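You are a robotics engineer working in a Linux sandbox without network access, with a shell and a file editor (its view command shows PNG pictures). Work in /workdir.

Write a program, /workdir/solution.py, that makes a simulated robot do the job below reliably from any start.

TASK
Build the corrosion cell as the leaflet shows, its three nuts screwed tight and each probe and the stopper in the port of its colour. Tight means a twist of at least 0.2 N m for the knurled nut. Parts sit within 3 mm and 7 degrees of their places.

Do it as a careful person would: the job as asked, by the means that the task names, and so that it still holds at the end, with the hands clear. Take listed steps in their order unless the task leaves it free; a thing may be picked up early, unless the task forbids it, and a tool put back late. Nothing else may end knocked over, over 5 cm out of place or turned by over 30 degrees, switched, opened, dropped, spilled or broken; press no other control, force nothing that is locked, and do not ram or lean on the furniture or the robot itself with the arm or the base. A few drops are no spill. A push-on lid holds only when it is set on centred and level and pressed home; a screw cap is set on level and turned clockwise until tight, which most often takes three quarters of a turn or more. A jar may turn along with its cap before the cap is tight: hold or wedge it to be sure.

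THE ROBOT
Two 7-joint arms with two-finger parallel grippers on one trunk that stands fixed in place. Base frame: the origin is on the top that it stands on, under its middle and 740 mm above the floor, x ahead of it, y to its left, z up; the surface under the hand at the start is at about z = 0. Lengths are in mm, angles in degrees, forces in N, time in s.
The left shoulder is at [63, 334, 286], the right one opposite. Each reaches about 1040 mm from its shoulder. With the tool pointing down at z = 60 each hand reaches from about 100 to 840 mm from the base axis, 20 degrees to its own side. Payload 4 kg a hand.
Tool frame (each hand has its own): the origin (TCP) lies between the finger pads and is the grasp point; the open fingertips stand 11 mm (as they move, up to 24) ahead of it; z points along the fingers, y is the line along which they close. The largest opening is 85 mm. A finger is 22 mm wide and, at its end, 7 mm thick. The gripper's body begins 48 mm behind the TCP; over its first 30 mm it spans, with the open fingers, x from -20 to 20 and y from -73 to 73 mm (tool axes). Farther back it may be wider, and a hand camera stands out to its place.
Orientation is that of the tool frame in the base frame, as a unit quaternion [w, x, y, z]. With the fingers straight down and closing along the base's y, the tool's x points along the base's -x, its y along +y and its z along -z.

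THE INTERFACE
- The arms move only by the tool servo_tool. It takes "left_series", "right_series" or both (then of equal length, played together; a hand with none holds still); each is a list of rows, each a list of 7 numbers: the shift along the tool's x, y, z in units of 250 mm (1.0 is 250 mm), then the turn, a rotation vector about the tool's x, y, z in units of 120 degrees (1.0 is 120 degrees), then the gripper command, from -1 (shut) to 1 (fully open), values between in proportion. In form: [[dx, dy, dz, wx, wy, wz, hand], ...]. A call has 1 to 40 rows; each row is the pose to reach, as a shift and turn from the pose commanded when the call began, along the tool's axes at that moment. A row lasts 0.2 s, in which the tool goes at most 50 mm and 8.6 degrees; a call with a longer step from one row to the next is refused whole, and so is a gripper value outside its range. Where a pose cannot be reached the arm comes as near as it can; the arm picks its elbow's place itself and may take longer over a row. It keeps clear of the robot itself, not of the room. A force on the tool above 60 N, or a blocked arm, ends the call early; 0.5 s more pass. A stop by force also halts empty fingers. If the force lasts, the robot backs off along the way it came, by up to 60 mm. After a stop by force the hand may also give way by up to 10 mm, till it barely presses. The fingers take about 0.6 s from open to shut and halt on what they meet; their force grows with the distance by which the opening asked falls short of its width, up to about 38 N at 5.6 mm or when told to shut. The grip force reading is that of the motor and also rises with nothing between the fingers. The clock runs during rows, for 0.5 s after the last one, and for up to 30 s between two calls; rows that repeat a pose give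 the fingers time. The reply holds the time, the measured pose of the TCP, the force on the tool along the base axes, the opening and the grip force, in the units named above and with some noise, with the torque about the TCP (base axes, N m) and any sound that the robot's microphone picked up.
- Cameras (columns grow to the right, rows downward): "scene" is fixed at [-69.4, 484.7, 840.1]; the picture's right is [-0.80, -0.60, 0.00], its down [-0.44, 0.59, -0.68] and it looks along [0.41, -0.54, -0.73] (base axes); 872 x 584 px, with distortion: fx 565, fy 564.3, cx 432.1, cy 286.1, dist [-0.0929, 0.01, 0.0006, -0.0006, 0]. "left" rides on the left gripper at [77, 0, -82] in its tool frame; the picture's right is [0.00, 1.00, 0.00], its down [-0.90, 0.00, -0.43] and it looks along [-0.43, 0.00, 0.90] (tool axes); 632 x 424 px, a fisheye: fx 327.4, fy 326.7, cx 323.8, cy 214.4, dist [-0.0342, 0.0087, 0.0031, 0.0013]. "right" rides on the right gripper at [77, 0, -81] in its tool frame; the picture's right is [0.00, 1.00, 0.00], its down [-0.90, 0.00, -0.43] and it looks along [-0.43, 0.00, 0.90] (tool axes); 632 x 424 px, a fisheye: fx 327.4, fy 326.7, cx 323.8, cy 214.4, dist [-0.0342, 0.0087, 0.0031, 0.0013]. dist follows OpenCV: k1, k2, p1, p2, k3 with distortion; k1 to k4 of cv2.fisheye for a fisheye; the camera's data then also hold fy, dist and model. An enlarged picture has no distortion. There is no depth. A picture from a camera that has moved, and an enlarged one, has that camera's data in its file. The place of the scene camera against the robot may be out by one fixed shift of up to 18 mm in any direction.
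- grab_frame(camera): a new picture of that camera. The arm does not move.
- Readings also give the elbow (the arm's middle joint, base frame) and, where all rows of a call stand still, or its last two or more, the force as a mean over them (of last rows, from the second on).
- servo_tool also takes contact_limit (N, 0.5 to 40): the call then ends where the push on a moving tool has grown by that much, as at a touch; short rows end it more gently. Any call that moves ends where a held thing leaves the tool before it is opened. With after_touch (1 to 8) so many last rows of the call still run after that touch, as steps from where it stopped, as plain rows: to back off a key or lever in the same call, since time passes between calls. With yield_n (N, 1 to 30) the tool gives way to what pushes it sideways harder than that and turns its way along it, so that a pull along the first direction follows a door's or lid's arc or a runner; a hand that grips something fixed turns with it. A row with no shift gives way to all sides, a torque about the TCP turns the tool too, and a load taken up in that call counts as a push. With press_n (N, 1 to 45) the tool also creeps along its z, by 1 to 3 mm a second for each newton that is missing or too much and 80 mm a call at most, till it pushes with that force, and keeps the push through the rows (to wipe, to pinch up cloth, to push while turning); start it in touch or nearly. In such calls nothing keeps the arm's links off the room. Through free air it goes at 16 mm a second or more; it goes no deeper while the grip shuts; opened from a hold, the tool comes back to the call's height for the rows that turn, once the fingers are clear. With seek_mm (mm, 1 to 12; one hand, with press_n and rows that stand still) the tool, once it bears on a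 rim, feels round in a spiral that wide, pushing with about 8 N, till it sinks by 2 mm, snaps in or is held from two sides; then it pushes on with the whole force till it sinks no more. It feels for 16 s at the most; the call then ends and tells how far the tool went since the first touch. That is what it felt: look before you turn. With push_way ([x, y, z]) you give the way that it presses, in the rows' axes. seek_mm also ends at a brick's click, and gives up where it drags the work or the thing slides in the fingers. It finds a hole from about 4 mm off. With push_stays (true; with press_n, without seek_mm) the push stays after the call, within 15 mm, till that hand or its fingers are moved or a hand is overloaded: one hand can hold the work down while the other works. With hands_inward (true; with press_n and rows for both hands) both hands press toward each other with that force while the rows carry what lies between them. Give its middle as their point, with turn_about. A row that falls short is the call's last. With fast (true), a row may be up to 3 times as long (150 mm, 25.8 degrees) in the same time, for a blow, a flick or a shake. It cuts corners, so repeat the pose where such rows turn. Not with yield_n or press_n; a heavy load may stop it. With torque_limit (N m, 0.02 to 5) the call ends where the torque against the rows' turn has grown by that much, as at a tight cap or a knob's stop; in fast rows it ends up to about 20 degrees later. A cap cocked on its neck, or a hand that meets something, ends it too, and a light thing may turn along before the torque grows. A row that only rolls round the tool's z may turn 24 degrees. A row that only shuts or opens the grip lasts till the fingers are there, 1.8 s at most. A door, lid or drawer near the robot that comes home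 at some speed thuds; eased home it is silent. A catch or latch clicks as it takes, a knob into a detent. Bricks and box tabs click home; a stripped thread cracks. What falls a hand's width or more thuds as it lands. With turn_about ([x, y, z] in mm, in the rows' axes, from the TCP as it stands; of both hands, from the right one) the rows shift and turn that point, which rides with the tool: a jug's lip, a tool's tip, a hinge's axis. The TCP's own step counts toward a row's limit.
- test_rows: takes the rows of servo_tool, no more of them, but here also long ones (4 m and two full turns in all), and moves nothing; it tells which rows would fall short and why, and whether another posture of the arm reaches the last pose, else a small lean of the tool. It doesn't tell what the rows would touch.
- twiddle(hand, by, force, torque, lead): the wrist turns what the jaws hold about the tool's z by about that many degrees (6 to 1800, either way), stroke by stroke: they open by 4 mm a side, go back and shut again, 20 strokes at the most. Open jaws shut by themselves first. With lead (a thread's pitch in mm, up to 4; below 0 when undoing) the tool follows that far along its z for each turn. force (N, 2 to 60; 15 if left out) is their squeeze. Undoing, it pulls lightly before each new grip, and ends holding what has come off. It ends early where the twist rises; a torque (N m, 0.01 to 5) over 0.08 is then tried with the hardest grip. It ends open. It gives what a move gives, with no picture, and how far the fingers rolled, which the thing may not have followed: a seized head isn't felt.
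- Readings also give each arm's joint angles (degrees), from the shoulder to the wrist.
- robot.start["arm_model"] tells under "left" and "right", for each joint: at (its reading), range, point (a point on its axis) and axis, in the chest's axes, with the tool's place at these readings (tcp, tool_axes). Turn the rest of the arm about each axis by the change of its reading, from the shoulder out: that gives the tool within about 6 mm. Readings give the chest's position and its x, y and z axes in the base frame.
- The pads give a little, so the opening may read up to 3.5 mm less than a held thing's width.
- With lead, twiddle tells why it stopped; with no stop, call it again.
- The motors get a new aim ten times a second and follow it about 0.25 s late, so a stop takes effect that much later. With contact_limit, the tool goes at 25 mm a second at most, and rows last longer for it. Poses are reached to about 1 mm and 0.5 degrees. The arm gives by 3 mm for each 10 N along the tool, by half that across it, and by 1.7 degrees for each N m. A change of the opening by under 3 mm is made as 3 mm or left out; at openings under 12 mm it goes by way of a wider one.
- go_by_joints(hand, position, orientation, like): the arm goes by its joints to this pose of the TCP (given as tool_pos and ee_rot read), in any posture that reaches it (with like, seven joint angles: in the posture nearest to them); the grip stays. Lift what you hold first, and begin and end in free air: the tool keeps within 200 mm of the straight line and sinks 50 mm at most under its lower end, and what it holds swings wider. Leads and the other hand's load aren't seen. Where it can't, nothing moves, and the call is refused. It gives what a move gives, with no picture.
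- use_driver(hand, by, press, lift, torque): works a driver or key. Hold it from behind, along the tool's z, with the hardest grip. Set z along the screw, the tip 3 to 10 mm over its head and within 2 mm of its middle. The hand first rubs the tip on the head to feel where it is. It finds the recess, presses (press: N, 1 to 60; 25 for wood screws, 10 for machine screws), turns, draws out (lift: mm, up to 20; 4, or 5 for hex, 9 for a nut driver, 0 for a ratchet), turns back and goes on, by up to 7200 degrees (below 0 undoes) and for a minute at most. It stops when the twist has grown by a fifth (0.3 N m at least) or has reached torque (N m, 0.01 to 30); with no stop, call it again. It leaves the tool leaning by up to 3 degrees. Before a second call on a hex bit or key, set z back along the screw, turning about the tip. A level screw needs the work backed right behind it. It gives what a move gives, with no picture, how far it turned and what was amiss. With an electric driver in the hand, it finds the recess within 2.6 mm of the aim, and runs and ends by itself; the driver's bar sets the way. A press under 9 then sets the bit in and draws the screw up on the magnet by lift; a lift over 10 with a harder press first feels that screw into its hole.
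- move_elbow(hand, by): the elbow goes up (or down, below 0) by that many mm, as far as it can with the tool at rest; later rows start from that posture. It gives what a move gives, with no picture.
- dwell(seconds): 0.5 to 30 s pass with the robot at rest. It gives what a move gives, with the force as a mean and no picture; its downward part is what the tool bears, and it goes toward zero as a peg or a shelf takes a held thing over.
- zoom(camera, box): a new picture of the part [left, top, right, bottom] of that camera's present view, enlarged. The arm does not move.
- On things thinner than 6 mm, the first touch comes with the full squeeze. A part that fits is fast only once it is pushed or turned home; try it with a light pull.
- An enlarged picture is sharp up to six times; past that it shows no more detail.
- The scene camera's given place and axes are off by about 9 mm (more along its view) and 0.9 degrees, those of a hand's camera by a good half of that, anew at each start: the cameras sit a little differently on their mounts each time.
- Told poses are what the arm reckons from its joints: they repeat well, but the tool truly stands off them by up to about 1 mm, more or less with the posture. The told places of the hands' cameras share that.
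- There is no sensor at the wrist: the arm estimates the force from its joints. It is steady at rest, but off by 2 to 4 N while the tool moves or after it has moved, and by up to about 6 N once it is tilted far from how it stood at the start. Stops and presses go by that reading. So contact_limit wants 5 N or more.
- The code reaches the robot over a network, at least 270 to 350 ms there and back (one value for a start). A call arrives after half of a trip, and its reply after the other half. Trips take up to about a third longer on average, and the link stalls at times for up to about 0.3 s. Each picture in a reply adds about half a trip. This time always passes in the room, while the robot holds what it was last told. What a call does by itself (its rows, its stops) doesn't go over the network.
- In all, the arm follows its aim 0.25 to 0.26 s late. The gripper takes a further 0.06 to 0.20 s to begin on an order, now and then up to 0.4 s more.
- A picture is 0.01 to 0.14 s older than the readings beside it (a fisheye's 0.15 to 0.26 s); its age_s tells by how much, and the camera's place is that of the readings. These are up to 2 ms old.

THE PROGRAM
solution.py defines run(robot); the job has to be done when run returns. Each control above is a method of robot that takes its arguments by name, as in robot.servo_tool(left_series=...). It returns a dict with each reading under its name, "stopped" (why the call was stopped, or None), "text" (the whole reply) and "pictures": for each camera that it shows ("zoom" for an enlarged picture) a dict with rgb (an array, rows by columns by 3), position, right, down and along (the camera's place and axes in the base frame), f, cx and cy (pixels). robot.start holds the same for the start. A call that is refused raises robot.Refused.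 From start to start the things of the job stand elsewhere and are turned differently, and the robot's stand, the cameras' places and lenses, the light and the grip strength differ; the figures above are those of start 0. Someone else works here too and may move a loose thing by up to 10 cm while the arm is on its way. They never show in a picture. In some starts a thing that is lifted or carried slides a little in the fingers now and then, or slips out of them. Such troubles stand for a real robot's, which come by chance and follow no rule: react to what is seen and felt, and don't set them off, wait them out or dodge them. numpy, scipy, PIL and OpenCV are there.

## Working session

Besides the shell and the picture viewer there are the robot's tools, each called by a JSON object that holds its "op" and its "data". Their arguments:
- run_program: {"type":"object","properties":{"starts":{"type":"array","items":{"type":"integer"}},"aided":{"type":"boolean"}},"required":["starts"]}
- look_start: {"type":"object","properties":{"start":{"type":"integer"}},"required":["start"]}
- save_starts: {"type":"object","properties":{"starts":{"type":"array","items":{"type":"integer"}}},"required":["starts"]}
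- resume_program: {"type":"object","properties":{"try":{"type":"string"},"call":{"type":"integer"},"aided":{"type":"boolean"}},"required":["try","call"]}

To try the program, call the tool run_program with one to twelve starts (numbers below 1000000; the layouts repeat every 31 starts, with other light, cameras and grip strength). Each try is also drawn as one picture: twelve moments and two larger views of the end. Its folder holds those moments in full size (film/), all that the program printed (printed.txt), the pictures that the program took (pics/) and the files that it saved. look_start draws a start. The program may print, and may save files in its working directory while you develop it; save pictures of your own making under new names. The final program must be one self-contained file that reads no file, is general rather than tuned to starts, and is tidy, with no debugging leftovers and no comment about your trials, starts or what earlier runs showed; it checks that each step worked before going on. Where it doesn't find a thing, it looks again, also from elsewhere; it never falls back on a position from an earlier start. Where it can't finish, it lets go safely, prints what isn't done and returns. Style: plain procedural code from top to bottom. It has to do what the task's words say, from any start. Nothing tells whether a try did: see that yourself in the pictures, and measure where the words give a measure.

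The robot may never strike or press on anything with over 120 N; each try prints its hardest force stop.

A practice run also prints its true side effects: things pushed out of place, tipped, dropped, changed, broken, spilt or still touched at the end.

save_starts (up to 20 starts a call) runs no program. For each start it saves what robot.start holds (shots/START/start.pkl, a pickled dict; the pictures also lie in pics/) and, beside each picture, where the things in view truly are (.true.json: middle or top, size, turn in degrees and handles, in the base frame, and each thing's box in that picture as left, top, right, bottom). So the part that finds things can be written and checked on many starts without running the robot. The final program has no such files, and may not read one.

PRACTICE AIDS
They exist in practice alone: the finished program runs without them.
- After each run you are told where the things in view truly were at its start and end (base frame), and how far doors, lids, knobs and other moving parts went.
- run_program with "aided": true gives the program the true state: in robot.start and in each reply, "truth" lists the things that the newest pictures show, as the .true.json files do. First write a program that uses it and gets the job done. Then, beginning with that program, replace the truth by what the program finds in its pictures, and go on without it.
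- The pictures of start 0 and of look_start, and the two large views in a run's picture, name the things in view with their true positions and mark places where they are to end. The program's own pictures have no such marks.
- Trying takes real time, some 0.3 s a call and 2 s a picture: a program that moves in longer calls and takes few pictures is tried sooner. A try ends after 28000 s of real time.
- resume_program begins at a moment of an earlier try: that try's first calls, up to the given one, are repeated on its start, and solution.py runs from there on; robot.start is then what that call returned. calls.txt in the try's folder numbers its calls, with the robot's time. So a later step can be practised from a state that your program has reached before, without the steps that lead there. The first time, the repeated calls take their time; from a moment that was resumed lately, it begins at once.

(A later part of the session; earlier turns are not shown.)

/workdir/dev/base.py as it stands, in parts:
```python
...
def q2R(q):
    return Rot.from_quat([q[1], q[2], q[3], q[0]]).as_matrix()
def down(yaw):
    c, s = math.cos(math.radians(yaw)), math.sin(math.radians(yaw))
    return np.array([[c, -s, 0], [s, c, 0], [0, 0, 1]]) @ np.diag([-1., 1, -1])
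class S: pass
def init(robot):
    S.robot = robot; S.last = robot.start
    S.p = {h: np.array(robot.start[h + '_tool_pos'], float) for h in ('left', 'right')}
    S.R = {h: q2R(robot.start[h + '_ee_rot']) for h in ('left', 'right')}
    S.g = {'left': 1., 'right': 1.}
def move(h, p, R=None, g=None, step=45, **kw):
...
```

View /workdir/runs/002_start0/film.png

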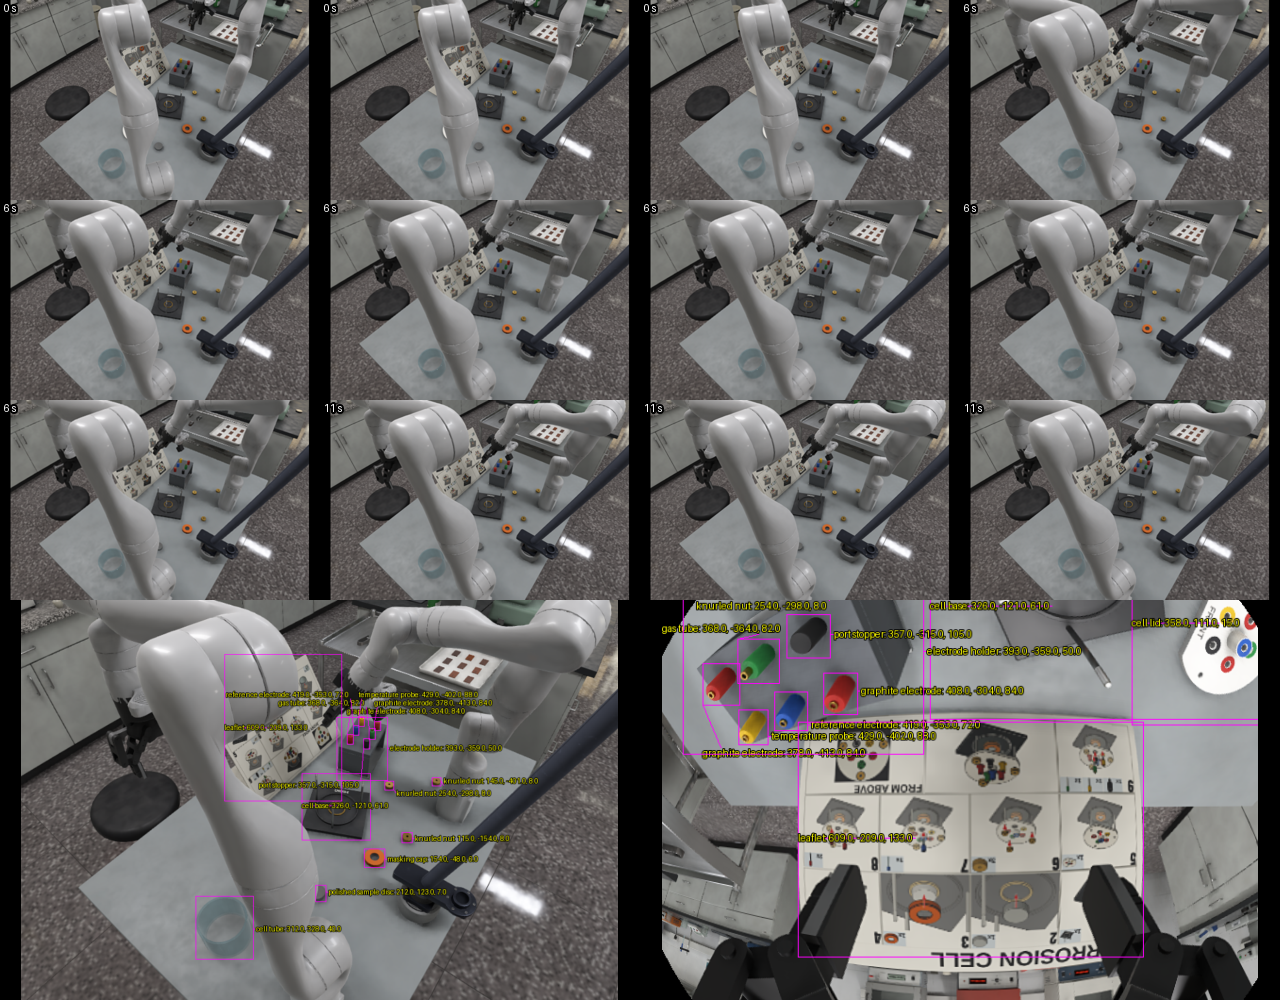

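```bash
cd /workdir; python3 -c "
from PIL import Image
W=Image.new('RGB',(1264,1264))
for k,(i,j) in zip((7,8,9,10),((0,0),(1,0),(0,1),(1,1))):
    W.paste(Image.open(f'runs/002_start0/pics/{k:03d}_zoom.png'),(i*632,j*632))
W.rotate(180).save('pics/m2.png')
"
```

```text
(no output)
```

View /workdir/pics/m2.png

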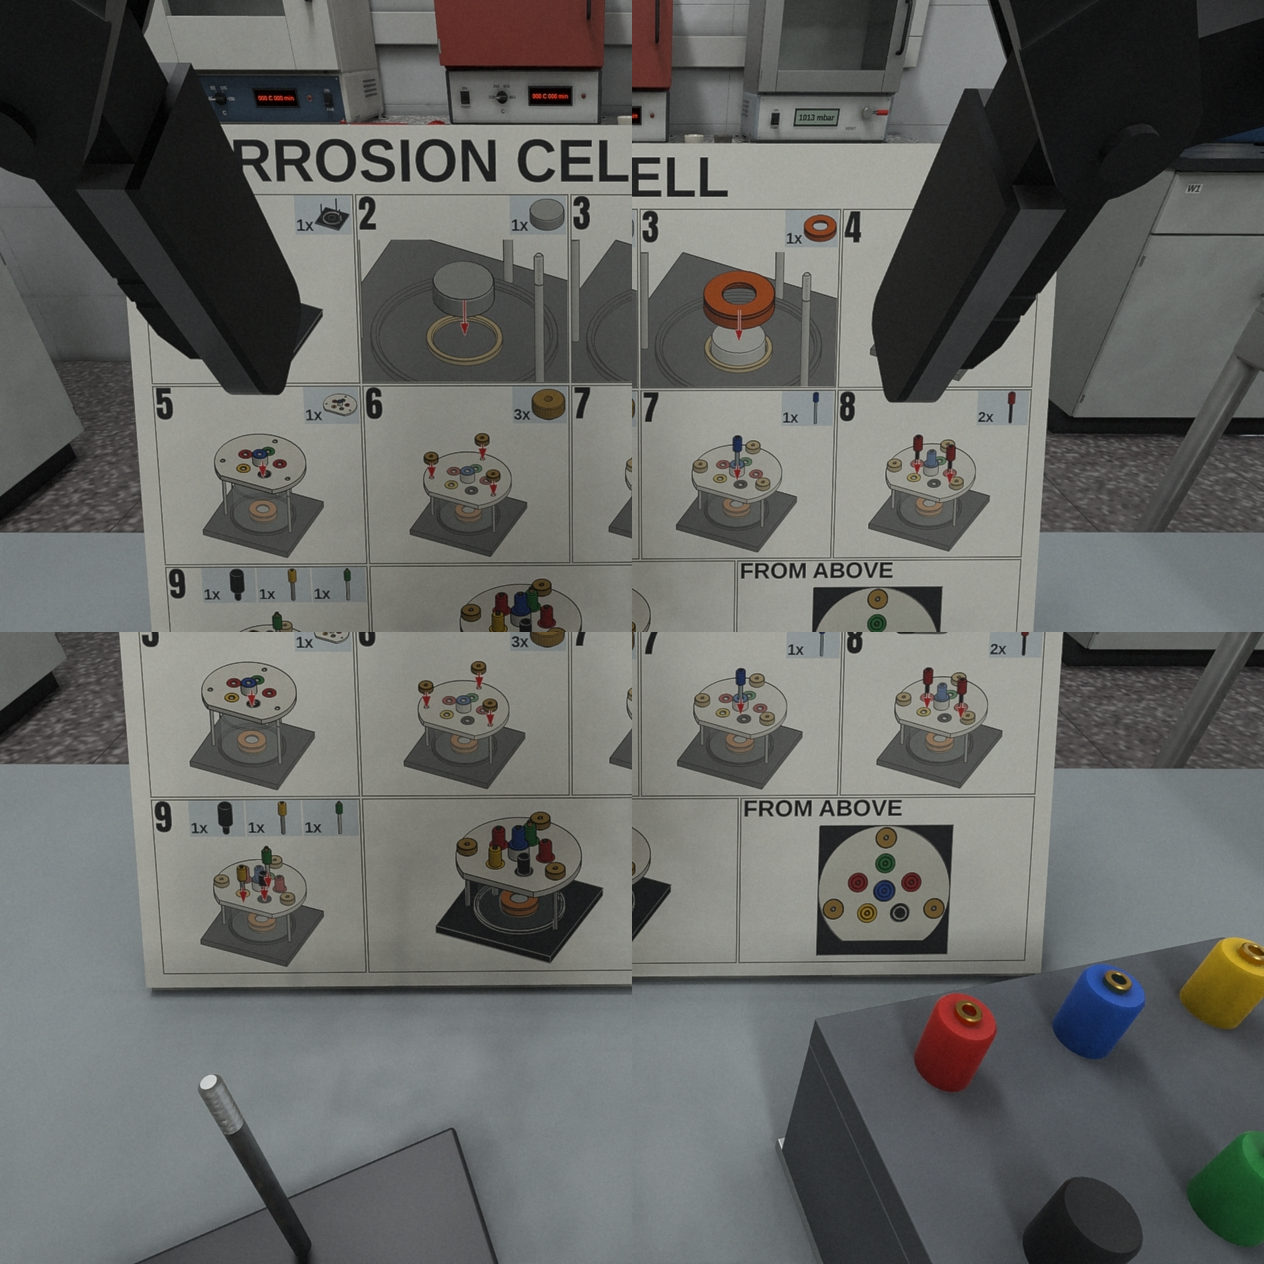

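```bash
cd /workdir; cat >> dev/base.py <<'EOF'
RC = np.array([[0, -0.9026, -0.4306], [1, 0, 0], [0, -0.4306, 0.9026]])
def rot(axis, a): return Rot.from_rotvec(np.array(axis, float) * math.radians(a)).as_matrix()
def view(h, target, dist, yaw=0, pitch=0, off=0):
    """tool yawed, pitched (positive: fingers lean forward); target on the camera axis tilted by off"""
    R = down(yaw) @ rot([0, 1, 0], -pitch)
    a = R @ rot([0, 1, 0], off) @ RC[:, 2]
    cam = np.array(target) - a * dist
    return move(h, cam - R @ np.array([77, 0, -81.5]), R)
def proj(pic, P):
    Rm = np.array([pic['right'], pic['down'], pic['along']]); v = Rm @ (np.array(P) - pic['position'])
    r = math.hypot(v[0], v[1]); th = math.atan2(r, v[2]); k = pic['dist']
    td = th * (1 + k[0]*th**2 + k[1]*th**4 + k[2]*th**6 + k[3]*th**8)
    return pic['cx'] + pic['f'] * td * v[0] / r, pic['cy'] + pic['fy'] * td * v[1] / r, np.linalg.norm(v)
def snap(h, P, size, name):
    pic = S.robot.grab_frame(camera=h)['pictures'][h]
    u, v, d = proj(pic, P); s = size / d * 327 / 2
    z = S.robot.zoom(camera=h, box=[int(max(0,u - s)), int(max(0,v - s)), int(min(632,u + s)), int(min(424,v + s))])['pictures']['zoom']
    cv2.imwrite(name + '.png', z['rgb'][..., ::-1]); cv2.imwrite(name + '_full.png', pic['rgb'][..., ::-1])
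    import pickle; pickle.dump((z, pic), open(name + '.pkl', 'wb'))
EOF
cat dev/base.py > solution.py; cat >> solution.py <<'EOF'
def run(robot):
    init(robot)
    move('left', [400, 250, 405])
    view('right', [609, -209, 133], 400, 0, 28, 12)
    snap('right', [660, -60, 200], 130, 'l1')
    snap('right', [660, -360, 200], 130, 'l4')
    snap('right', [560, -360, 50], 130, 'ltop')
    snap('right', [560, -210, 50], 150, 'lfin')
    view('right', [326, -121, 15], 260, 0, 0, 10)
    snap('right', [326, -121, 15], 200, 'base')
    snap('right', [326, -121, 15], 70, 'seat')
    view('right', [326, -121, 15], 280, 0, 0, 25)
    snap('right', [326, -121, 15], 260, 'basetop')
    move('right', [254, -298, 250], down(0))
    view('right', [254, -298, 8], 150, 0, 0, 10)
    snap('right', [254, -298, 8], 50, 'nut')
    move('right', [254, -298, 250], down(0))
    view('right', [393, -359, 100], 230, 0, 0, 15)
    snap('right', [393, -359, 100], 190, 'holder')
    move('right', [300, -359, 330], down(0))
    view('left', [358, 111, 15], 230, 0, 0, 15)
    snap('left', [358, 111, 15], 190, 'lid')
    view('left', [358, 111, 15], 200, 0, 25, 0)
    snap('left', [358, 111, 15], 100, 'lidside')
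    view('left', [212, 123, 7], 150, 0, 0, 10)
    snap('left', [212, 123, 7], 70, 'disc')
    move('left', [212, 50, 200], down(0))
    view('left', [154, -48, 6], 150, -60, 0, 10)
    snap('left', [154, -48, 6], 70, 'cap')
    move('left', [212, 50, 250], down(0))
    view('left', [312, 328, 40], 230, 0, 0, 10)
    snap('left', [312, 328, 40], 170, 'tube')
EOF
cat > dev/mont.py <<'EOF'
import sys
from PIL import Image, ImageDraw
def mont(files, out, cols=3, size=None, rot=0):
    ims=[Image.open(f).convert('RGB').rotate(rot) for f in files]
    if size: ims=[i.resize((size,int(size*i.height/i.width)),Image.LANCZOS) for i in ims]
    w=max(i.width for i in ims); h=max(i.height for i in ims); rows=(len(ims)+cols-1)//cols
    W=Image.new('RGB',(w*cols,h*rows))
    for k,i in enumerate(ims):
        W.paste(i,((k%cols)*w,(k//cols)*h)); ImageDraw.Draw(W).text(((k%cols)*w+3,(k//cols)*h+3),'/'.join(files[k].split('/')[-3:])[-44:],fill=(255,255,0))
    W.save(out)
if __name__=='__main__':
    mont(sys.argv[4:],'/workdir/pics/m.png',int(sys.argv[1]),int(sys.argv[2]) or None,int(sys.argv[3]))
EOF
```

```text
(no output)
```

{"op": "run_program", "data": {"starts": [0]}}

```text
start 0: the program ran to its end; ended at 54 s after 44 calls; force stops 0; side effects: none; picture: runs/003_start0/film.png
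truly, at the start (base frame, mm): cell base middle [326.0, -121.0, 61.0], turned 25.0 degrees; polished sample disc middle [212.0, 123.0, 7.0], turned 100.0 degrees; masking cap middle [154.0, -48.0, 6.0], turned -12.0 degrees; cell tube middle [312.0, 328.0, 40.0], turned 136.0 degrees; cell lid middle [358.0, 111.0, 15.0], turned -6.0 degrees; graphite electrode middle [408.0, -304.0, 84.0], turned -168.0 degrees; graphite electrode middle [378.0, -413.0, 84.0], turned -168.0 degrees; gas tube middle [368.0, -364.0, 82.0], turned -168.0 degrees; temperature probe middle [429.0, -402.0, 88.0], turned -168.0 degrees; port stopper middle [357.0, -315.0, 105.0], turned -168.0 degrees; reference electrode middle [419.0, -353.0, 72.0], turned -168.0 degrees; knurled nut middle [115.0, -154.0, 8.0], turned -13.0 degrees; knurled nut middle [254.0, -298.0, 8.0], turned 35.0 degrees; knurled nut middle [145.0, -401.0, 8.0], turned 45.0 degrees; electrode holder middle [393.0, -359.0, 50.0], turned -78.0 degrees; leaflet middle [609.0, -209.0, 133.0], turned -89.0 degrees
truly, at the end (base frame, mm): cell base middle [326.0, -121.0, 61.0], turned 25.0 degrees; polished sample disc middle [212.0, 123.0, 7.0], turned 100.0 degrees; masking cap middle [154.0, -48.0, 6.0], turned -12.0 degrees; cell tube middle [312.0, 328.0, 40.0], turned 136.0 degrees; cell lid middle [358.0, 111.0, 15.0], turned -6.0 degrees; graphite electrode middle [408.0, -304.0, 84.0], turned -168.0 degrees; graphite electrode middle [378.0, -413.0, 84.0], turned -168.0 degrees; gas tube middle [368.0, -364.0, 82.0], turned -168.0 degrees; temperature probe middle [429.0, -402.0, 88.0], turned -168.0 degrees; port stopper middle [357.0, -315.0, 105.0], turned -168.0 degrees; reference electrode middle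 [419.0, -353.0, 72.0], turned -168.0 degrees; knurled nut middle [115.0, -154.0, 8.0], turned -13.0 degrees; knurled nut middle [254.0, -298.0, 8.0], turned 35.0 degrees; knurled nut middle [145.0, -401.0, 8.0], turned 45.0 degrees; electrode holder middle [393.0, -359.0, 50.0], turned -78.0 degrees; leaflet middle [609.0, -209.0, 133.0], turned -89.0 degrees
left to [400. 250. 405.] -> [399.4, 250.3, 405.4] None
right to [ 450.2 -209.   396.8] -> [450.1, -208.3, 396.4] None
right to [ 333.5 -121.   184.1] -> [332.7, -121.1, 183.4] None
right to [ 400.5 -121.   213.5] -> [400.2, -120.5, 213.2] None
right to [ 254. -298.  250.] -> [253.9, -297.7, 249.5] None
right to [ 290.9 -298.    71. ] -> [290.4, -297.9, 70.8] None
right to [ 254. -298.  250.] -> [253.7, -298.0, 250.6] None
right to [ 428.1 -359.   244.7] -> [428.4, -358.6, 244.3] None
right to [ 300. -359.  330.] -> [299.9, -358.1, 329.7] None
left to [393.1 111.  159.7] -> [392.2, 111.4, 159.6] None
left to [307.9 111.  100.9] -> [307.0, 111.2, 101.4] None
left to [248.9 123.   70. ] -> [248.8, 123.6, 70.5] None
left to [212.  50. 200.] -> [210.8, 50.6, 200.4] None
left to [172.5 -80.   69. ] -> [171.7, -79.4, 70.0] None
left to [212.  50. 250.] -> [211.6, 50.5, 250.7] None
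left to [327.5 328.  180.1] -> [326.5, 328.1, 181.2] None
```

```bash
cd /workdir; d=runs/003_start0; python3 dev/mont.py 2 0 180 $d/l1.png $d/l4.png $d/ltop.png $d/lfin.png; cp pics/m.png pics/m1.png; python3 dev/mont.py 3 0 180 $d/base.png $d/seat.png $d/basetop.png $d/nut.png $d/holder.png $d/tube.png;  cp pics/m.png pics/m2.png; python3 dev/mont.py 2 0 180 $d/lid.png $d/lidside.png $d/disc.png $d/cap.png
```

```text
(no output)
```

View /workdir/pics/m1.png

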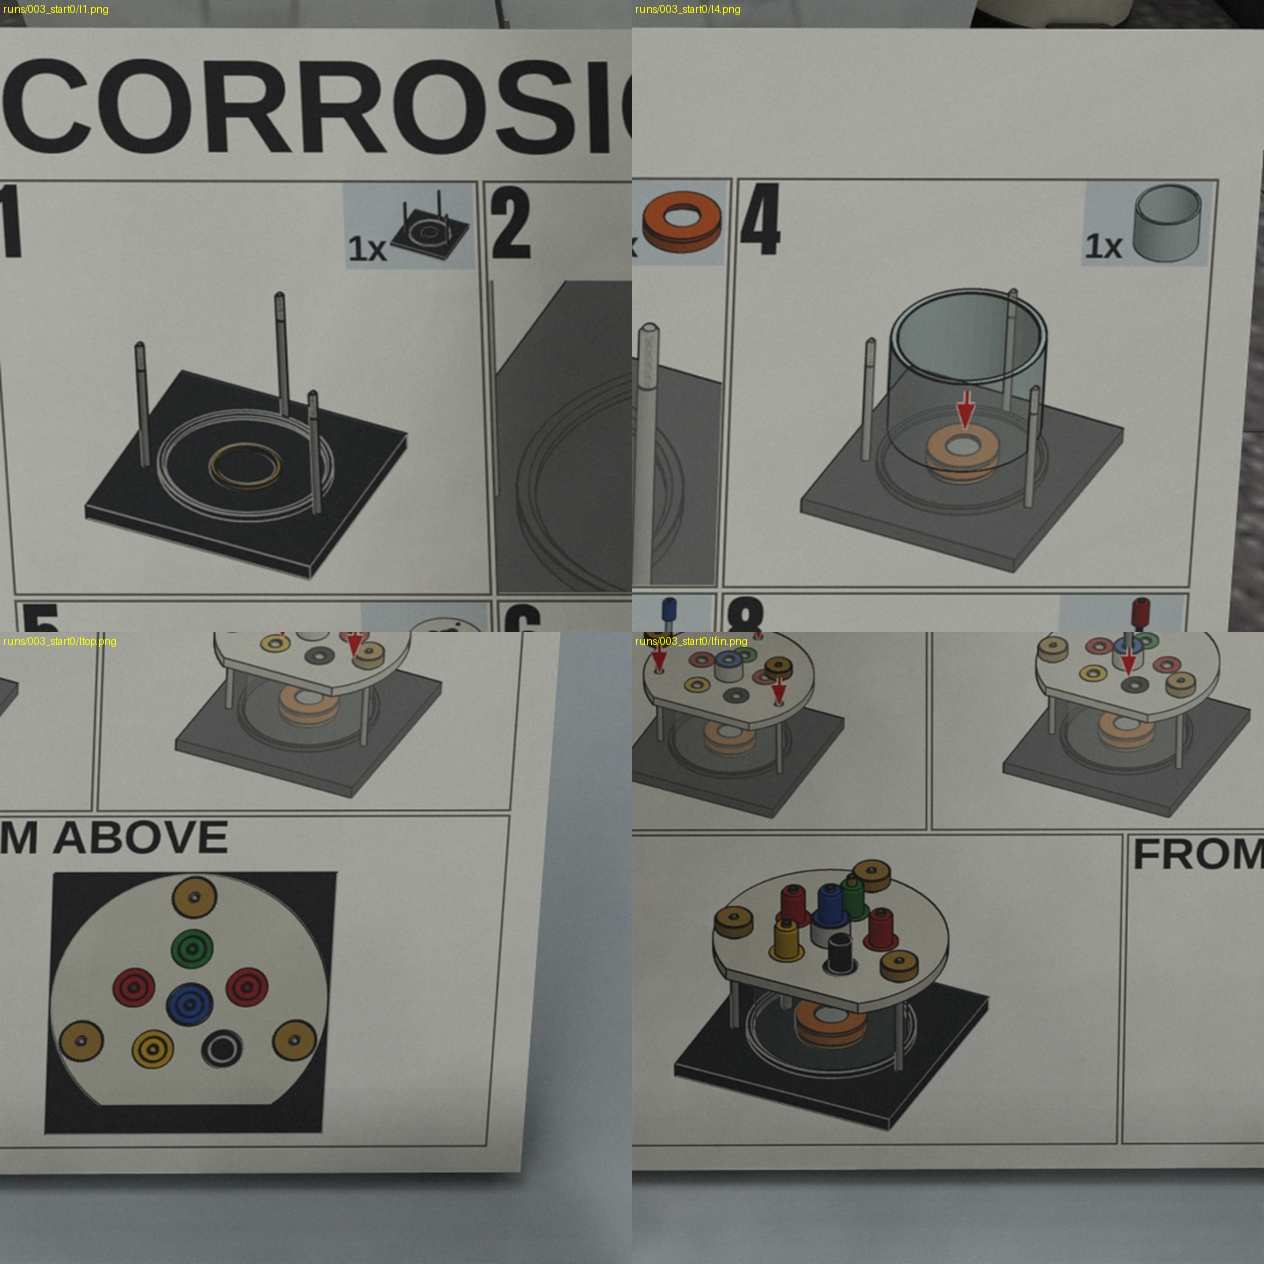

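View /workdir/pics/m2.png

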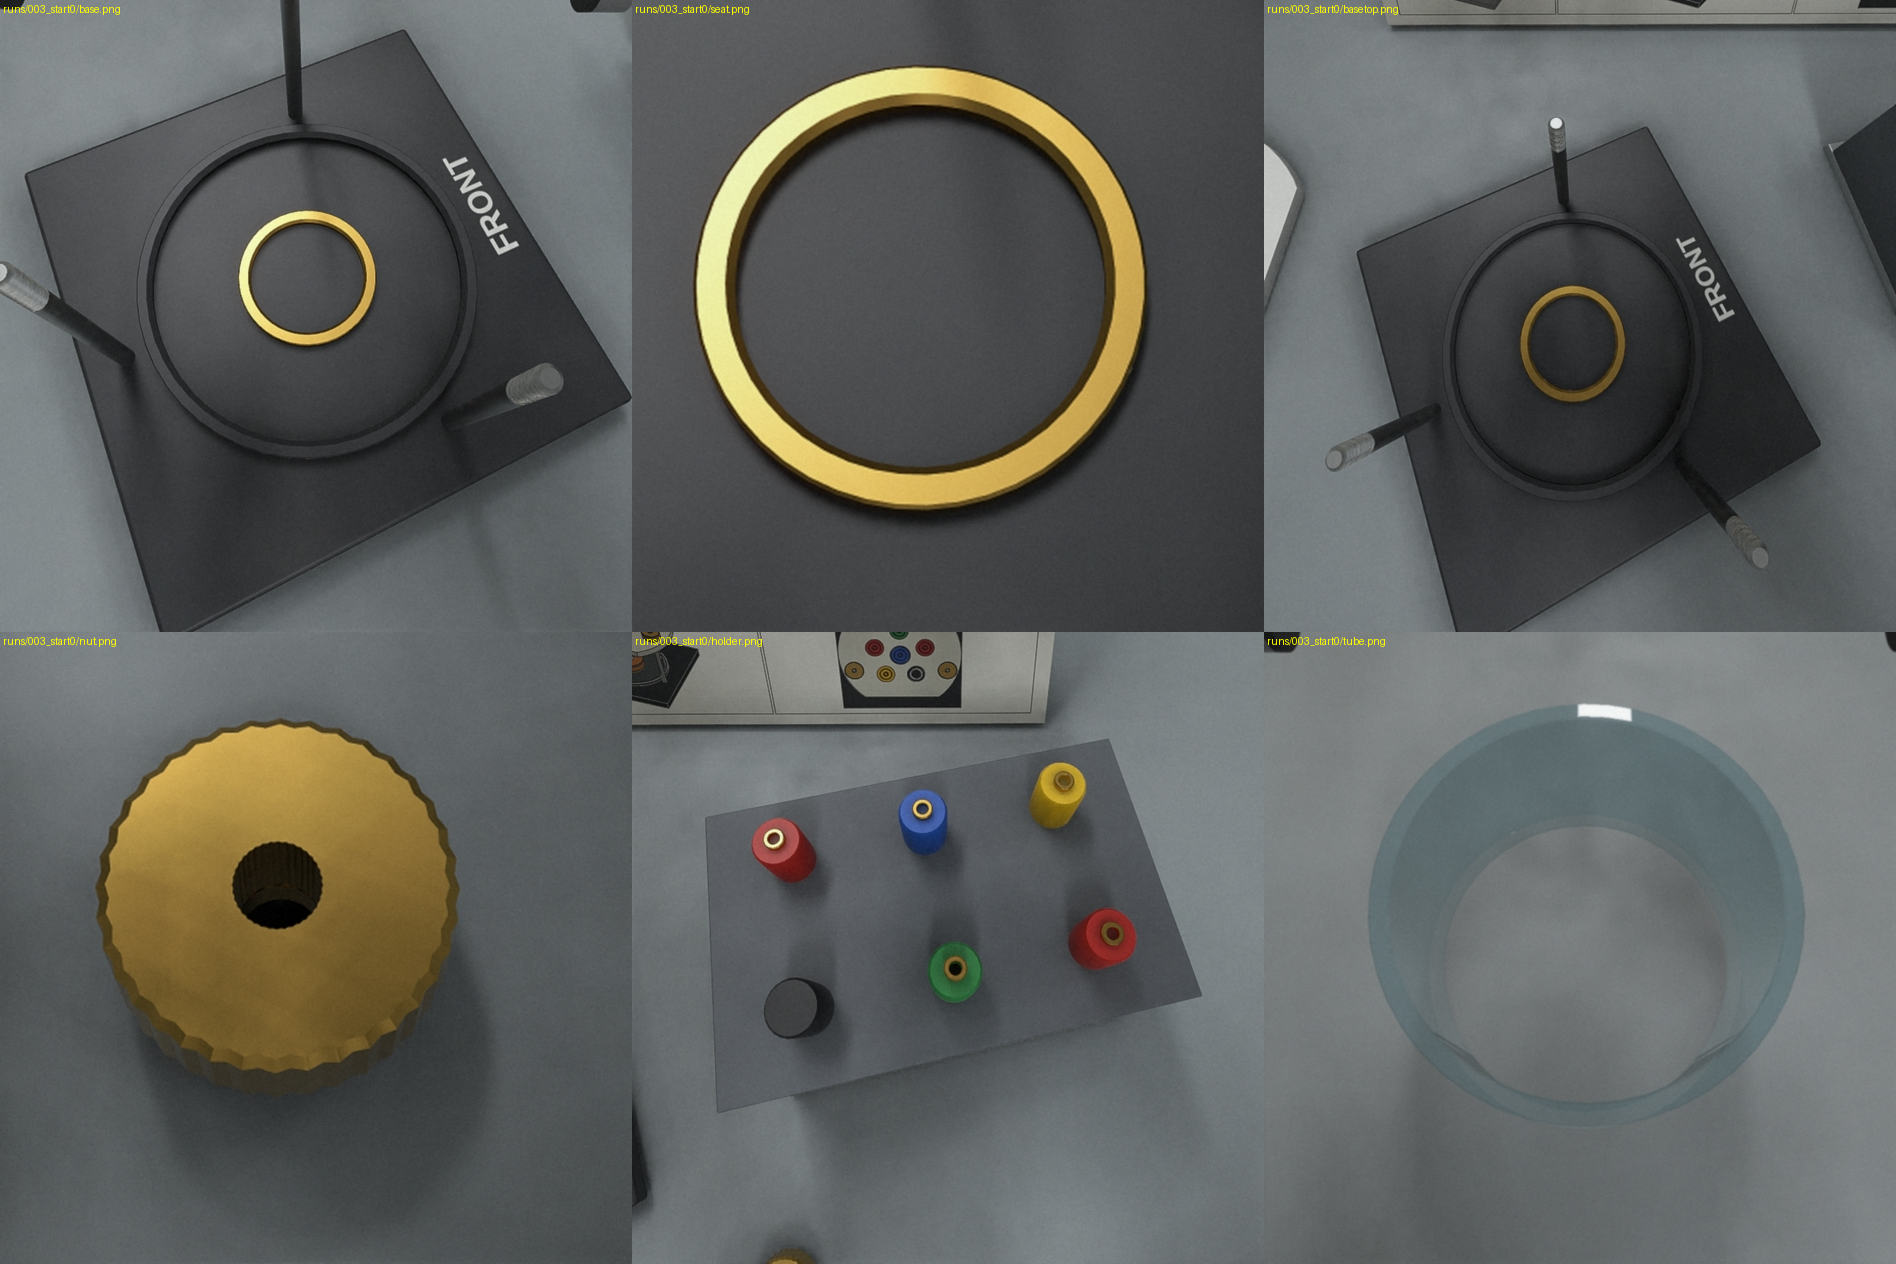

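View /workdir/pics/m.png

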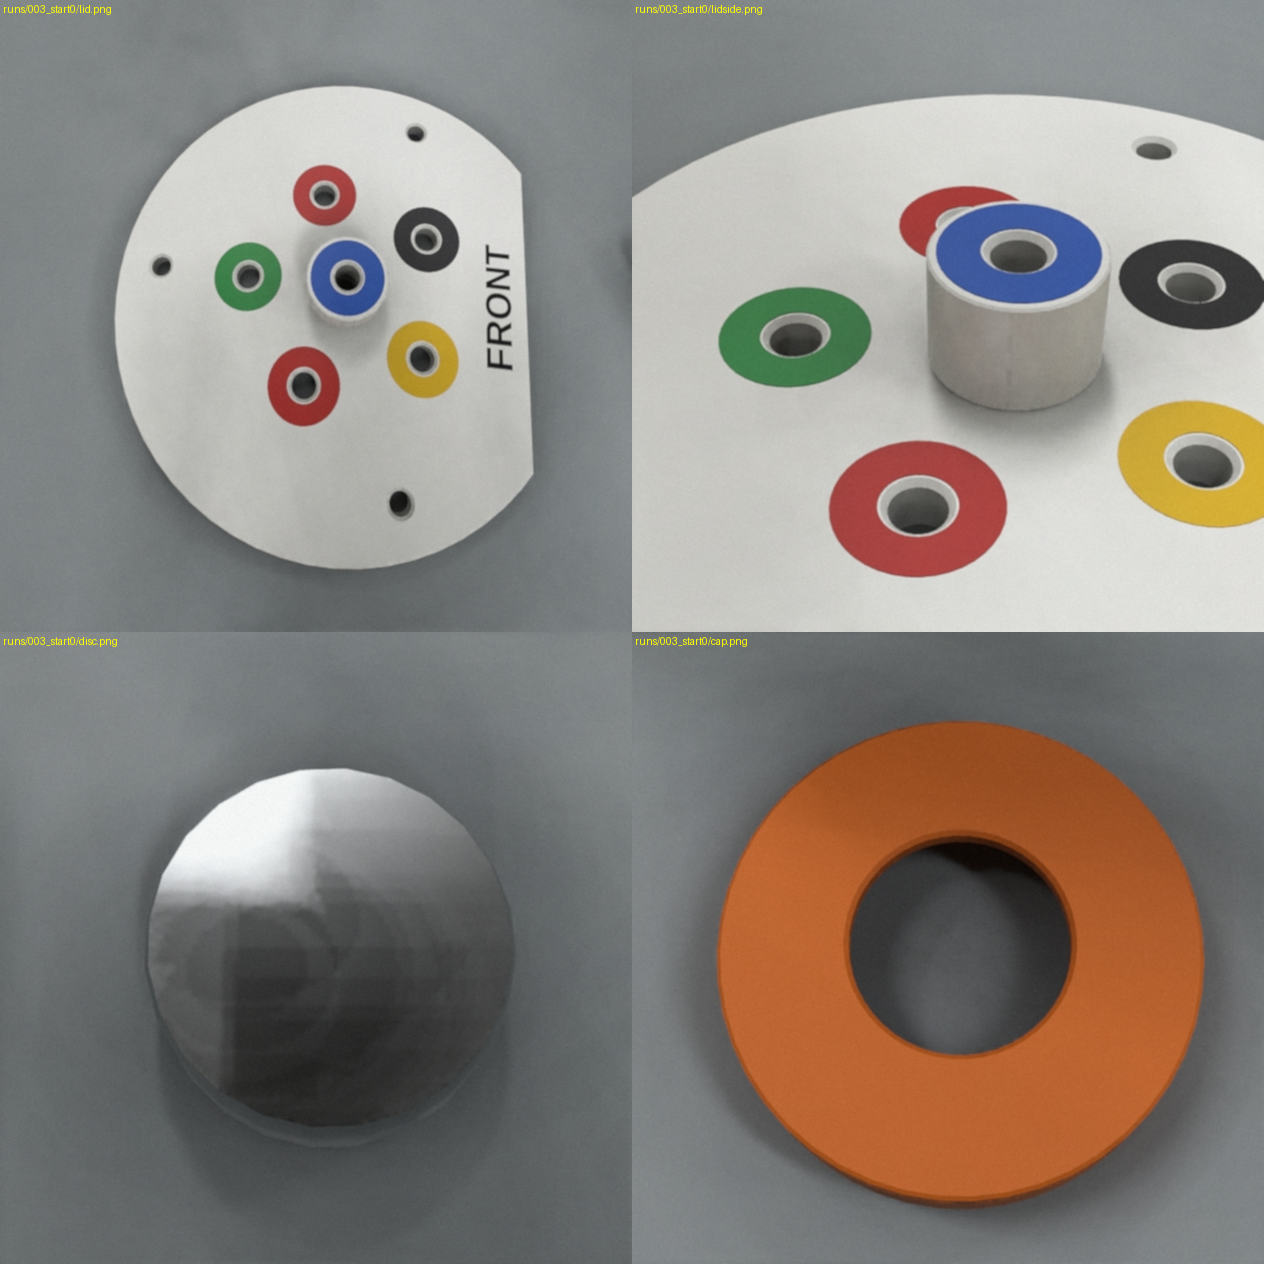

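```bash
cd /workdir; cat dev/base.py > solution.py; cat >> solution.py <<'EOF'
import pickle
def fine(h, p, R):
    for i in range(4):
        r = S.last
        pm = np.array(r[h + '_tool_pos']); Rm = q2R(r[h + '_ee_rot'])
        d = Rm.T @ (p - pm); w = Rot.from_matrix(Rm.T @ R).as_rotvec(degrees=True)
        print('  err', np.round(d, 2), np.round(w, 2))
        if np.linalg.norm(d) < 0.2 and np.linalg.norm(w) < 0.15: break
        row = [float(x) for x in list(d / 250) + list(w / 120) + [S.g[h]]]
        S.last = S.robot.servo_tool(**{h + '_series': [row] * 2})
def run(robot):
    init(robot)
    B = np.array([326, -121, 16.])
    data = []
    for h, park, yaws in (('right', None, (-45, 0, 45, 90, 135)), ('left', None, (45, 0, -45, -90, -135))):
        if h == 'right': move('left', [400, 300, 405])
        else: move('right', [385, -420, 380], down(0))
        for yaw, z, dx, dy in [(y, 200, 0, 0) for y in yaws] + [(yaws[-1], 330, 0, 0), (yaws[2], 330, 0, 0), (yaws[0], 330, 0, 0), (yaws[1], 200, 0, 90), (yaws[1], 200, 0, -90), (yaws[1], 200, -80, 0), (yaws[1], 200, 60, 0)]:
            p = np.array([326 + dx, -121 + dy, z]); R = down(yaw)
            move(h, p, R); fine(h, p, R)
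            rr = robot.grab_frame(camera=h); pic = rr['pictures'][h]
            u, v, d = proj(pic, B); s = 75 / d * 327 / 2
            z = robot.zoom(camera=h, box=[int(max(0,u - s)), int(max(0,v - s)), int(min(632,u + s)), int(min(424,v + s))])['pictures']['zoom']
            data.append((h, {k: v for k, v in S.last.items() if k != 'pictures'}, pic, z))
        print(rr.keys())
        print(S.last['text'])
    pickle.dump(data, open('cal.pkl', 'wb'))
    # gripper pictures
    move('left', [330, 200, 330], down(0))
    move('left', [330, 250, 300], down(-90) @ rot([0,1,0], -55))
    move('right', [330, -150, 230], down(0))
    snap('left', [330, -150, 330], 330, 'g_side')
    move('right', [330, -150, 230], down(90))
    snap('left', [330, -150, 330], 330, 'g_front')
    move('right', [330, -150, 230], down(90), g=-0.4)
    move('right', [330, -150, 230], down(90), g=-0.4)
    print(S.last['right_width'])
    snap('left', [330, -150, 330], 330, 'g_front2')
    r = robot.test_rows(right_series=[[0.5, -1.2, 0.8, 0, 0, 0, 1], [1.0, -0.4, 0.8, 0, 0, 0, 1]])
    print(r)
    r = robot.test_rows(right_series=[[0., 0, 0.1, 0, 0, 0, 1]])
    print(r)
    r = robot.test_rows(right_series=[[0., 0, 0.1, 0, 0, 1.4, 1], [0., 0, 0.1, 0, 0, 2.8, 1]])
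    print(r)
EOF
```

```text
(no output)
```

{"op": "run_program", "data": {"starts": [0]}}

```text
start 0: the program crashed; ended at 67 s after 52 calls; force stops 0; side effects: none; picture: runs/004_start0/film.png
truly, at the start (base frame, mm): cell base middle [326.0, -121.0, 61.0], turned 25.0 degrees; polished sample disc middle [212.0, 123.0, 7.0], turned 100.0 degrees; masking cap middle [154.0, -48.0, 6.0], turned -12.0 degrees; cell tube middle [312.0, 328.0, 40.0], turned 136.0 degrees; cell lid middle [358.0, 111.0, 15.0], turned -6.0 degrees; graphite electrode middle [408.0, -304.0, 84.0], turned -168.0 degrees; graphite electrode middle [378.0, -413.0, 84.0], turned -168.0 degrees; gas tube middle [368.0, -364.0, 82.0], turned -168.0 degrees; temperature probe middle [429.0, -402.0, 88.0], turned -168.0 degrees; port stopper middle [357.0, -315.0, 105.0], turned -168.0 degrees; reference electrode middle [419.0, -353.0, 72.0], turned -168.0 degrees; knurled nut middle [115.0, -154.0, 8.0], turned -13.0 degrees; knurled nut middle [254.0, -298.0, 8.0], turned 35.0 degrees; knurled nut middle [145.0, -401.0, 8.0], turned 45.0 degrees; electrode holder middle [393.0, -359.0, 50.0], turned -78.0 degrees; leaflet middle [609.0, -209.0, 133.0], turned -89.0 degrees
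truly, at the end (base frame, mm): cell base middle [326.0, -121.0, 61.0], turned 25.0 degrees; polished sample disc middle [212.0, 123.0, 7.0], turned 100.0 degrees; masking cap middle [154.0, -48.0, 6.0], turned -12.0 degrees; cell tube middle [312.0, 328.0, 40.0], turned 136.0 degrees; cell lid middle [358.0, 111.0, 15.0], turned -6.0 degrees; graphite electrode middle [408.0, -304.0, 84.0], turned -168.0 degrees; graphite electrode middle [378.0, -413.0, 84.0], turned -168.0 degrees; gas tube middle [368.0, -364.0, 82.0], turned -168.0 degrees; temperature probe middle [429.0, -402.0, 88.0], turned -168.0 degrees; port stopper middle [357.0, -315.0, 105.0], turned -168.0 degrees; reference electrode middle [419.0, -353.0, 72.0], turned -168.0 degrees; knurled nut middle [115.0, -154.0, 8.0], turned -13.0 degrees; knurled nut middle [254.0, -298.0, 8.0], turned 35.0 degrees; knurled nut middle [145.0, -401.0, 8.0], turned 45.0 degrees; electrode holder middle [393.0, -359.0, 50.0], turned -78.0 degrees; leaflet middle [609.0, -209.0, 133.0], turned -89.0 degrees
 -> [326.8, -131.7, 202.7] None
  err [7.93 7.23 2.69] [0.04 0.11 1.67]
  err [8.   7.15 3.33] [ 0.06 -0.15  1.57]
  err [8.   7.01 2.24] [ 0.02 -0.26  1.57]
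  err [6.81 6.88 2.38] [ 0.57 -0.11  1.57]
right to [ 326. -121.  200.] -> [325.9, -130.6, 201.0] None
  err [-0.36  9.59  1.08] [0.46 0.23 1.6 ]
  err [-0.2  0.5  0.3] [ 0.   -0.23  0.11]
  err [ 0.4 -0.2 -0.3] [-0.34  0.11 -0.34]
  err [ 0.3 -0.2 -0.2] [0.46 0.23 0.11]
right to [ 326. -121.  200.] -> [325.5, -121.4, 200.2] None
  err [-0.64 -0.07  0.2 ] [-0.36 -0.03 -0.23]
  err [0.35 0.21 0.  ] [ 0.26 -0.02  0.28]
  err [-0.64  0.07 -0.  ] [ 0.15 -0.06 -0.23]
  err [ 0.21 -0.07 -0.2 ] [-0.11 -0.04  0.03]
right to [ 326. -121.  200.] -> [325.9, -120.9, 200.3] None
  err [ 0.1 -0.1  0.3] [-0.16 -0.16  0.16]
  err [-0.1 -0.   0.2] [0.32 0.16 0.16]
  err [ 0.1 -0.1  0.2] [-0.08 -0.24 -0.4 ]
  err [ 0.1 -0.1  0.2] [-0.08 -0.24  0.08]
right to [ 326. -121.  200.] -> [326.6, -120.8, 199.8] None
  err [-0.28  0.56 -0.2 ] [-0.38  0.28 -0.03]
  err [ 0.   -0.42 -0.4 ] [ 0.17 -0.19 -0.03]
  err [ 0.   -0.43  0.7 ] [ 0.13  0.32 -0.03]
  err [-0.14  0.42 -0.5 ] [-0.34 -0.23 -0.03]
right to [ 326. -121.  330.] -> [326.5, -121.4, 329.7] None
  err [-0.64  0.07 -0.3 ] [ 0.19  0.17 -0.03]
  err [ 0.35  0.21 -0.1 ] [ 0.19  0.17 -0.03]
  err [0.49 0.36 0.9 ] [-0.18 -0.42  0.08]
  err [-0.57 -0.15 -0.7 ] [-0.32  0.13 -0.03]
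right to [ 326. -121.  330.] -> [325.7, -121.1, 330.0] None
  err [-0.28 -0.14 -0.  ] [-0.12 -0.3   0.28]
  err [-0.35 -0.35 -0.2 ] [ 0.26 -0.02  0.03]
  err [0.21 0.35 0.8 ] [0.21 0.09 0.03]
  err [ 0.07  0.07 -0.4 ] [-0.26  0.02  0.03]
right to [ 326. -121.  330.] -> [325.9, -122.8, 328.8] None
  err [ 0.82  1.61 -1.2 ] [ 0.    0.   14.87]
Traceback (most recent call last):
  File "solution.py", line 64, in run
    move(h, p, R); fine(h, p, R)
                   ~~~~^^^^^^^^^
  File "solution.py", line 54, in fine
    S.last = S.robot.servo_tool(**{h + '_series': [row] * 2})
             ~~~~~~~~~~~~~~~~~~^^^^^^^^^^^^^^^^^^^^^^^^^^^^^^
Refused: row 1 steps farther than a row can; nothing moved
```

```bash
cd /workdir; head -30 runs/004_start0/printed.txt
```

```text
left to [400. 300. 405.] -> [399.0, 300.6, 405.7] None
right to [ 326. -121.  200.] -> [326.8, -131.7, 202.7] None
  err [7.93 7.23 2.69] [0.04 0.11 1.67]
  err [8.   7.15 3.33] [ 0.06 -0.15  1.57]
  err [8.   7.01 2.24] [ 0.02 -0.26  1.57]
  err [6.81 6.88 2.38] [ 0.57 -0.11  1.57]
right to [ 326. -121.  200.] -> [325.9, -130.6, 201.0] None
  err [-0.36  9.59  1.08] [0.46 0.23 1.6 ]
  err [-0.2  0.5  0.3] [ 0.   -0.23  0.11]
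  err [ 0.4 -0.2 -0.3] [-0.34  0.11 -0.34]
  err [ 0.3 -0.2 -0.2] [0.46 0.23 0.11]
right to [ 326. -121.  200.] -> [325.5, -121.4, 200.2] None
  err [-0.64 -0.07  0.2 ] [-0.36 -0.03 -0.23]
  err [0.35 0.21 0.  ] [ 0.26 -0.02  0.28]
  err [-0.64  0.07 -0.  ] [ 0.15 -0.06 -0.23]
  err [ 0.21 -0.07 -0.2 ] [-0.11 -0.04  0.03]
right to [ 326. -121.  200.] -> [325.9, -120.9, 200.3] None
  err [ 0.1 -0.1  0.3] [-0.16 -0.16  0.16]
  err [-0.1 -0.   0.2] [0.32 0.16 0.16]
  err [ 0.1 -0.1  0.2] [-0.08 -0.24 -0.4 ]
  err [ 0.1 -0.1  0.2] [-0.08 -0.24  0.08]
right to [ 326. -121.  200.] -> [326.6, -120.8, 199.8] None
  err [-0.28  0.56 -0.2 ] [-0.38  0.28 -0.03]
  err [ 0.   -0.42 -0.4 ] [ 0.17 -0.19 -0.03]
  err [ 0.   -0.43  0.7 ] [ 0.13  0.32 -0.03]
  err [-0.14  0.42 -0.5 ] [-0.34 -0.23 -0.03]
right to [ 326. -121.  330.] -> [326.5, -121.4, 329.7] None
  err [-0.64  0.07 -0.3 ] [ 0.19  0.17 -0.03]
  err [ 0.35  0.21 -0.1 ] [ 0.19  0.17 -0.03]
  err [0.49 0.36 0.9 ] [-0.18 -0.42  0.08]
```

View /workdir/runs/004_start0/film.png

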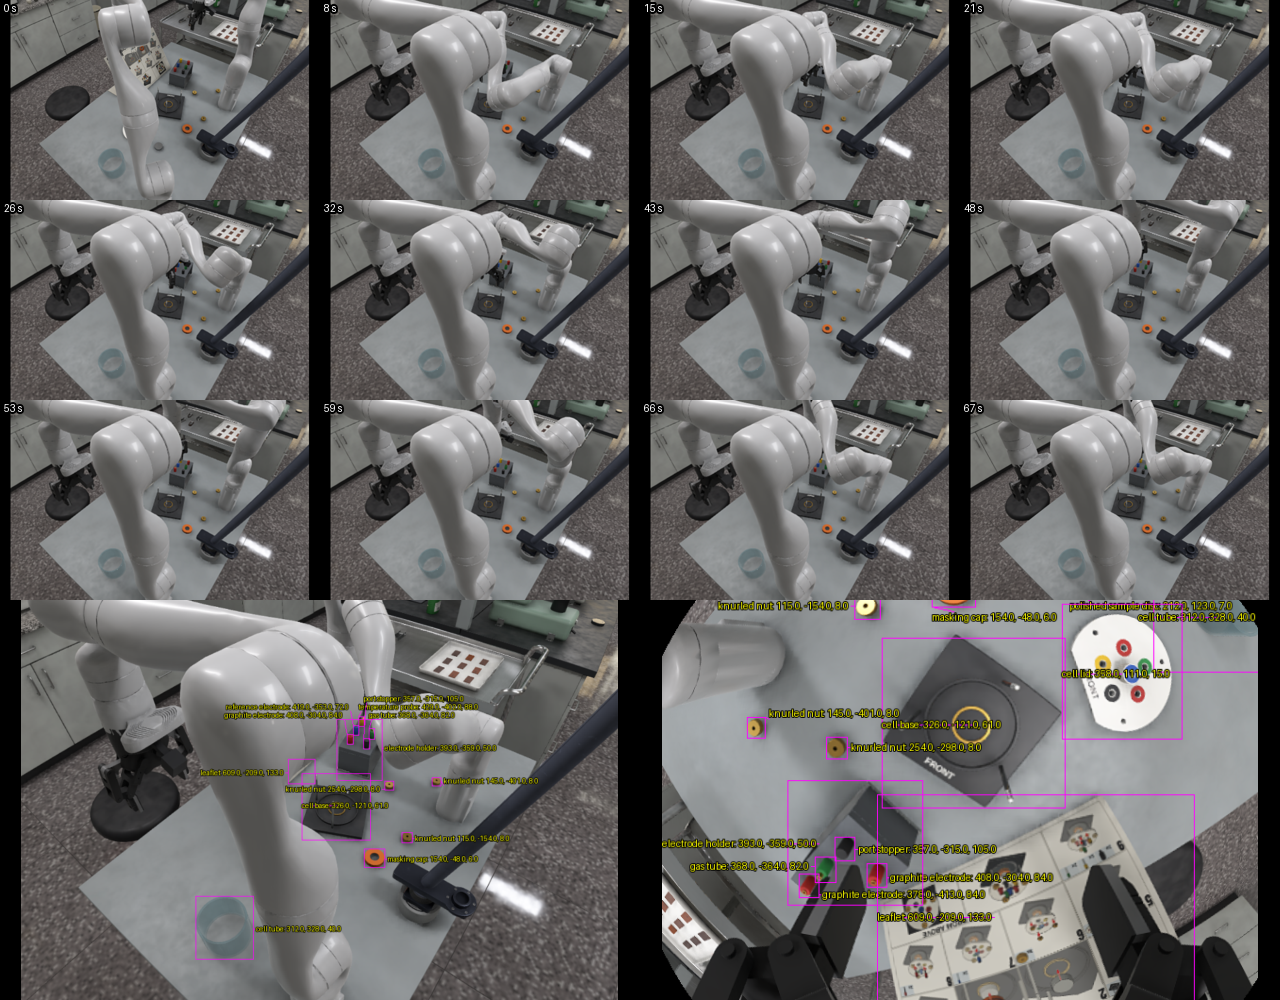

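```bash
cd /workdir; python3 dev/mont.py 4 490 0 $(for s in 7 8 9 10 11 12 13 14 15 16 17 18; do echo shots/$s/pics/000_scene.png; done)
```

```text
(no output)
```

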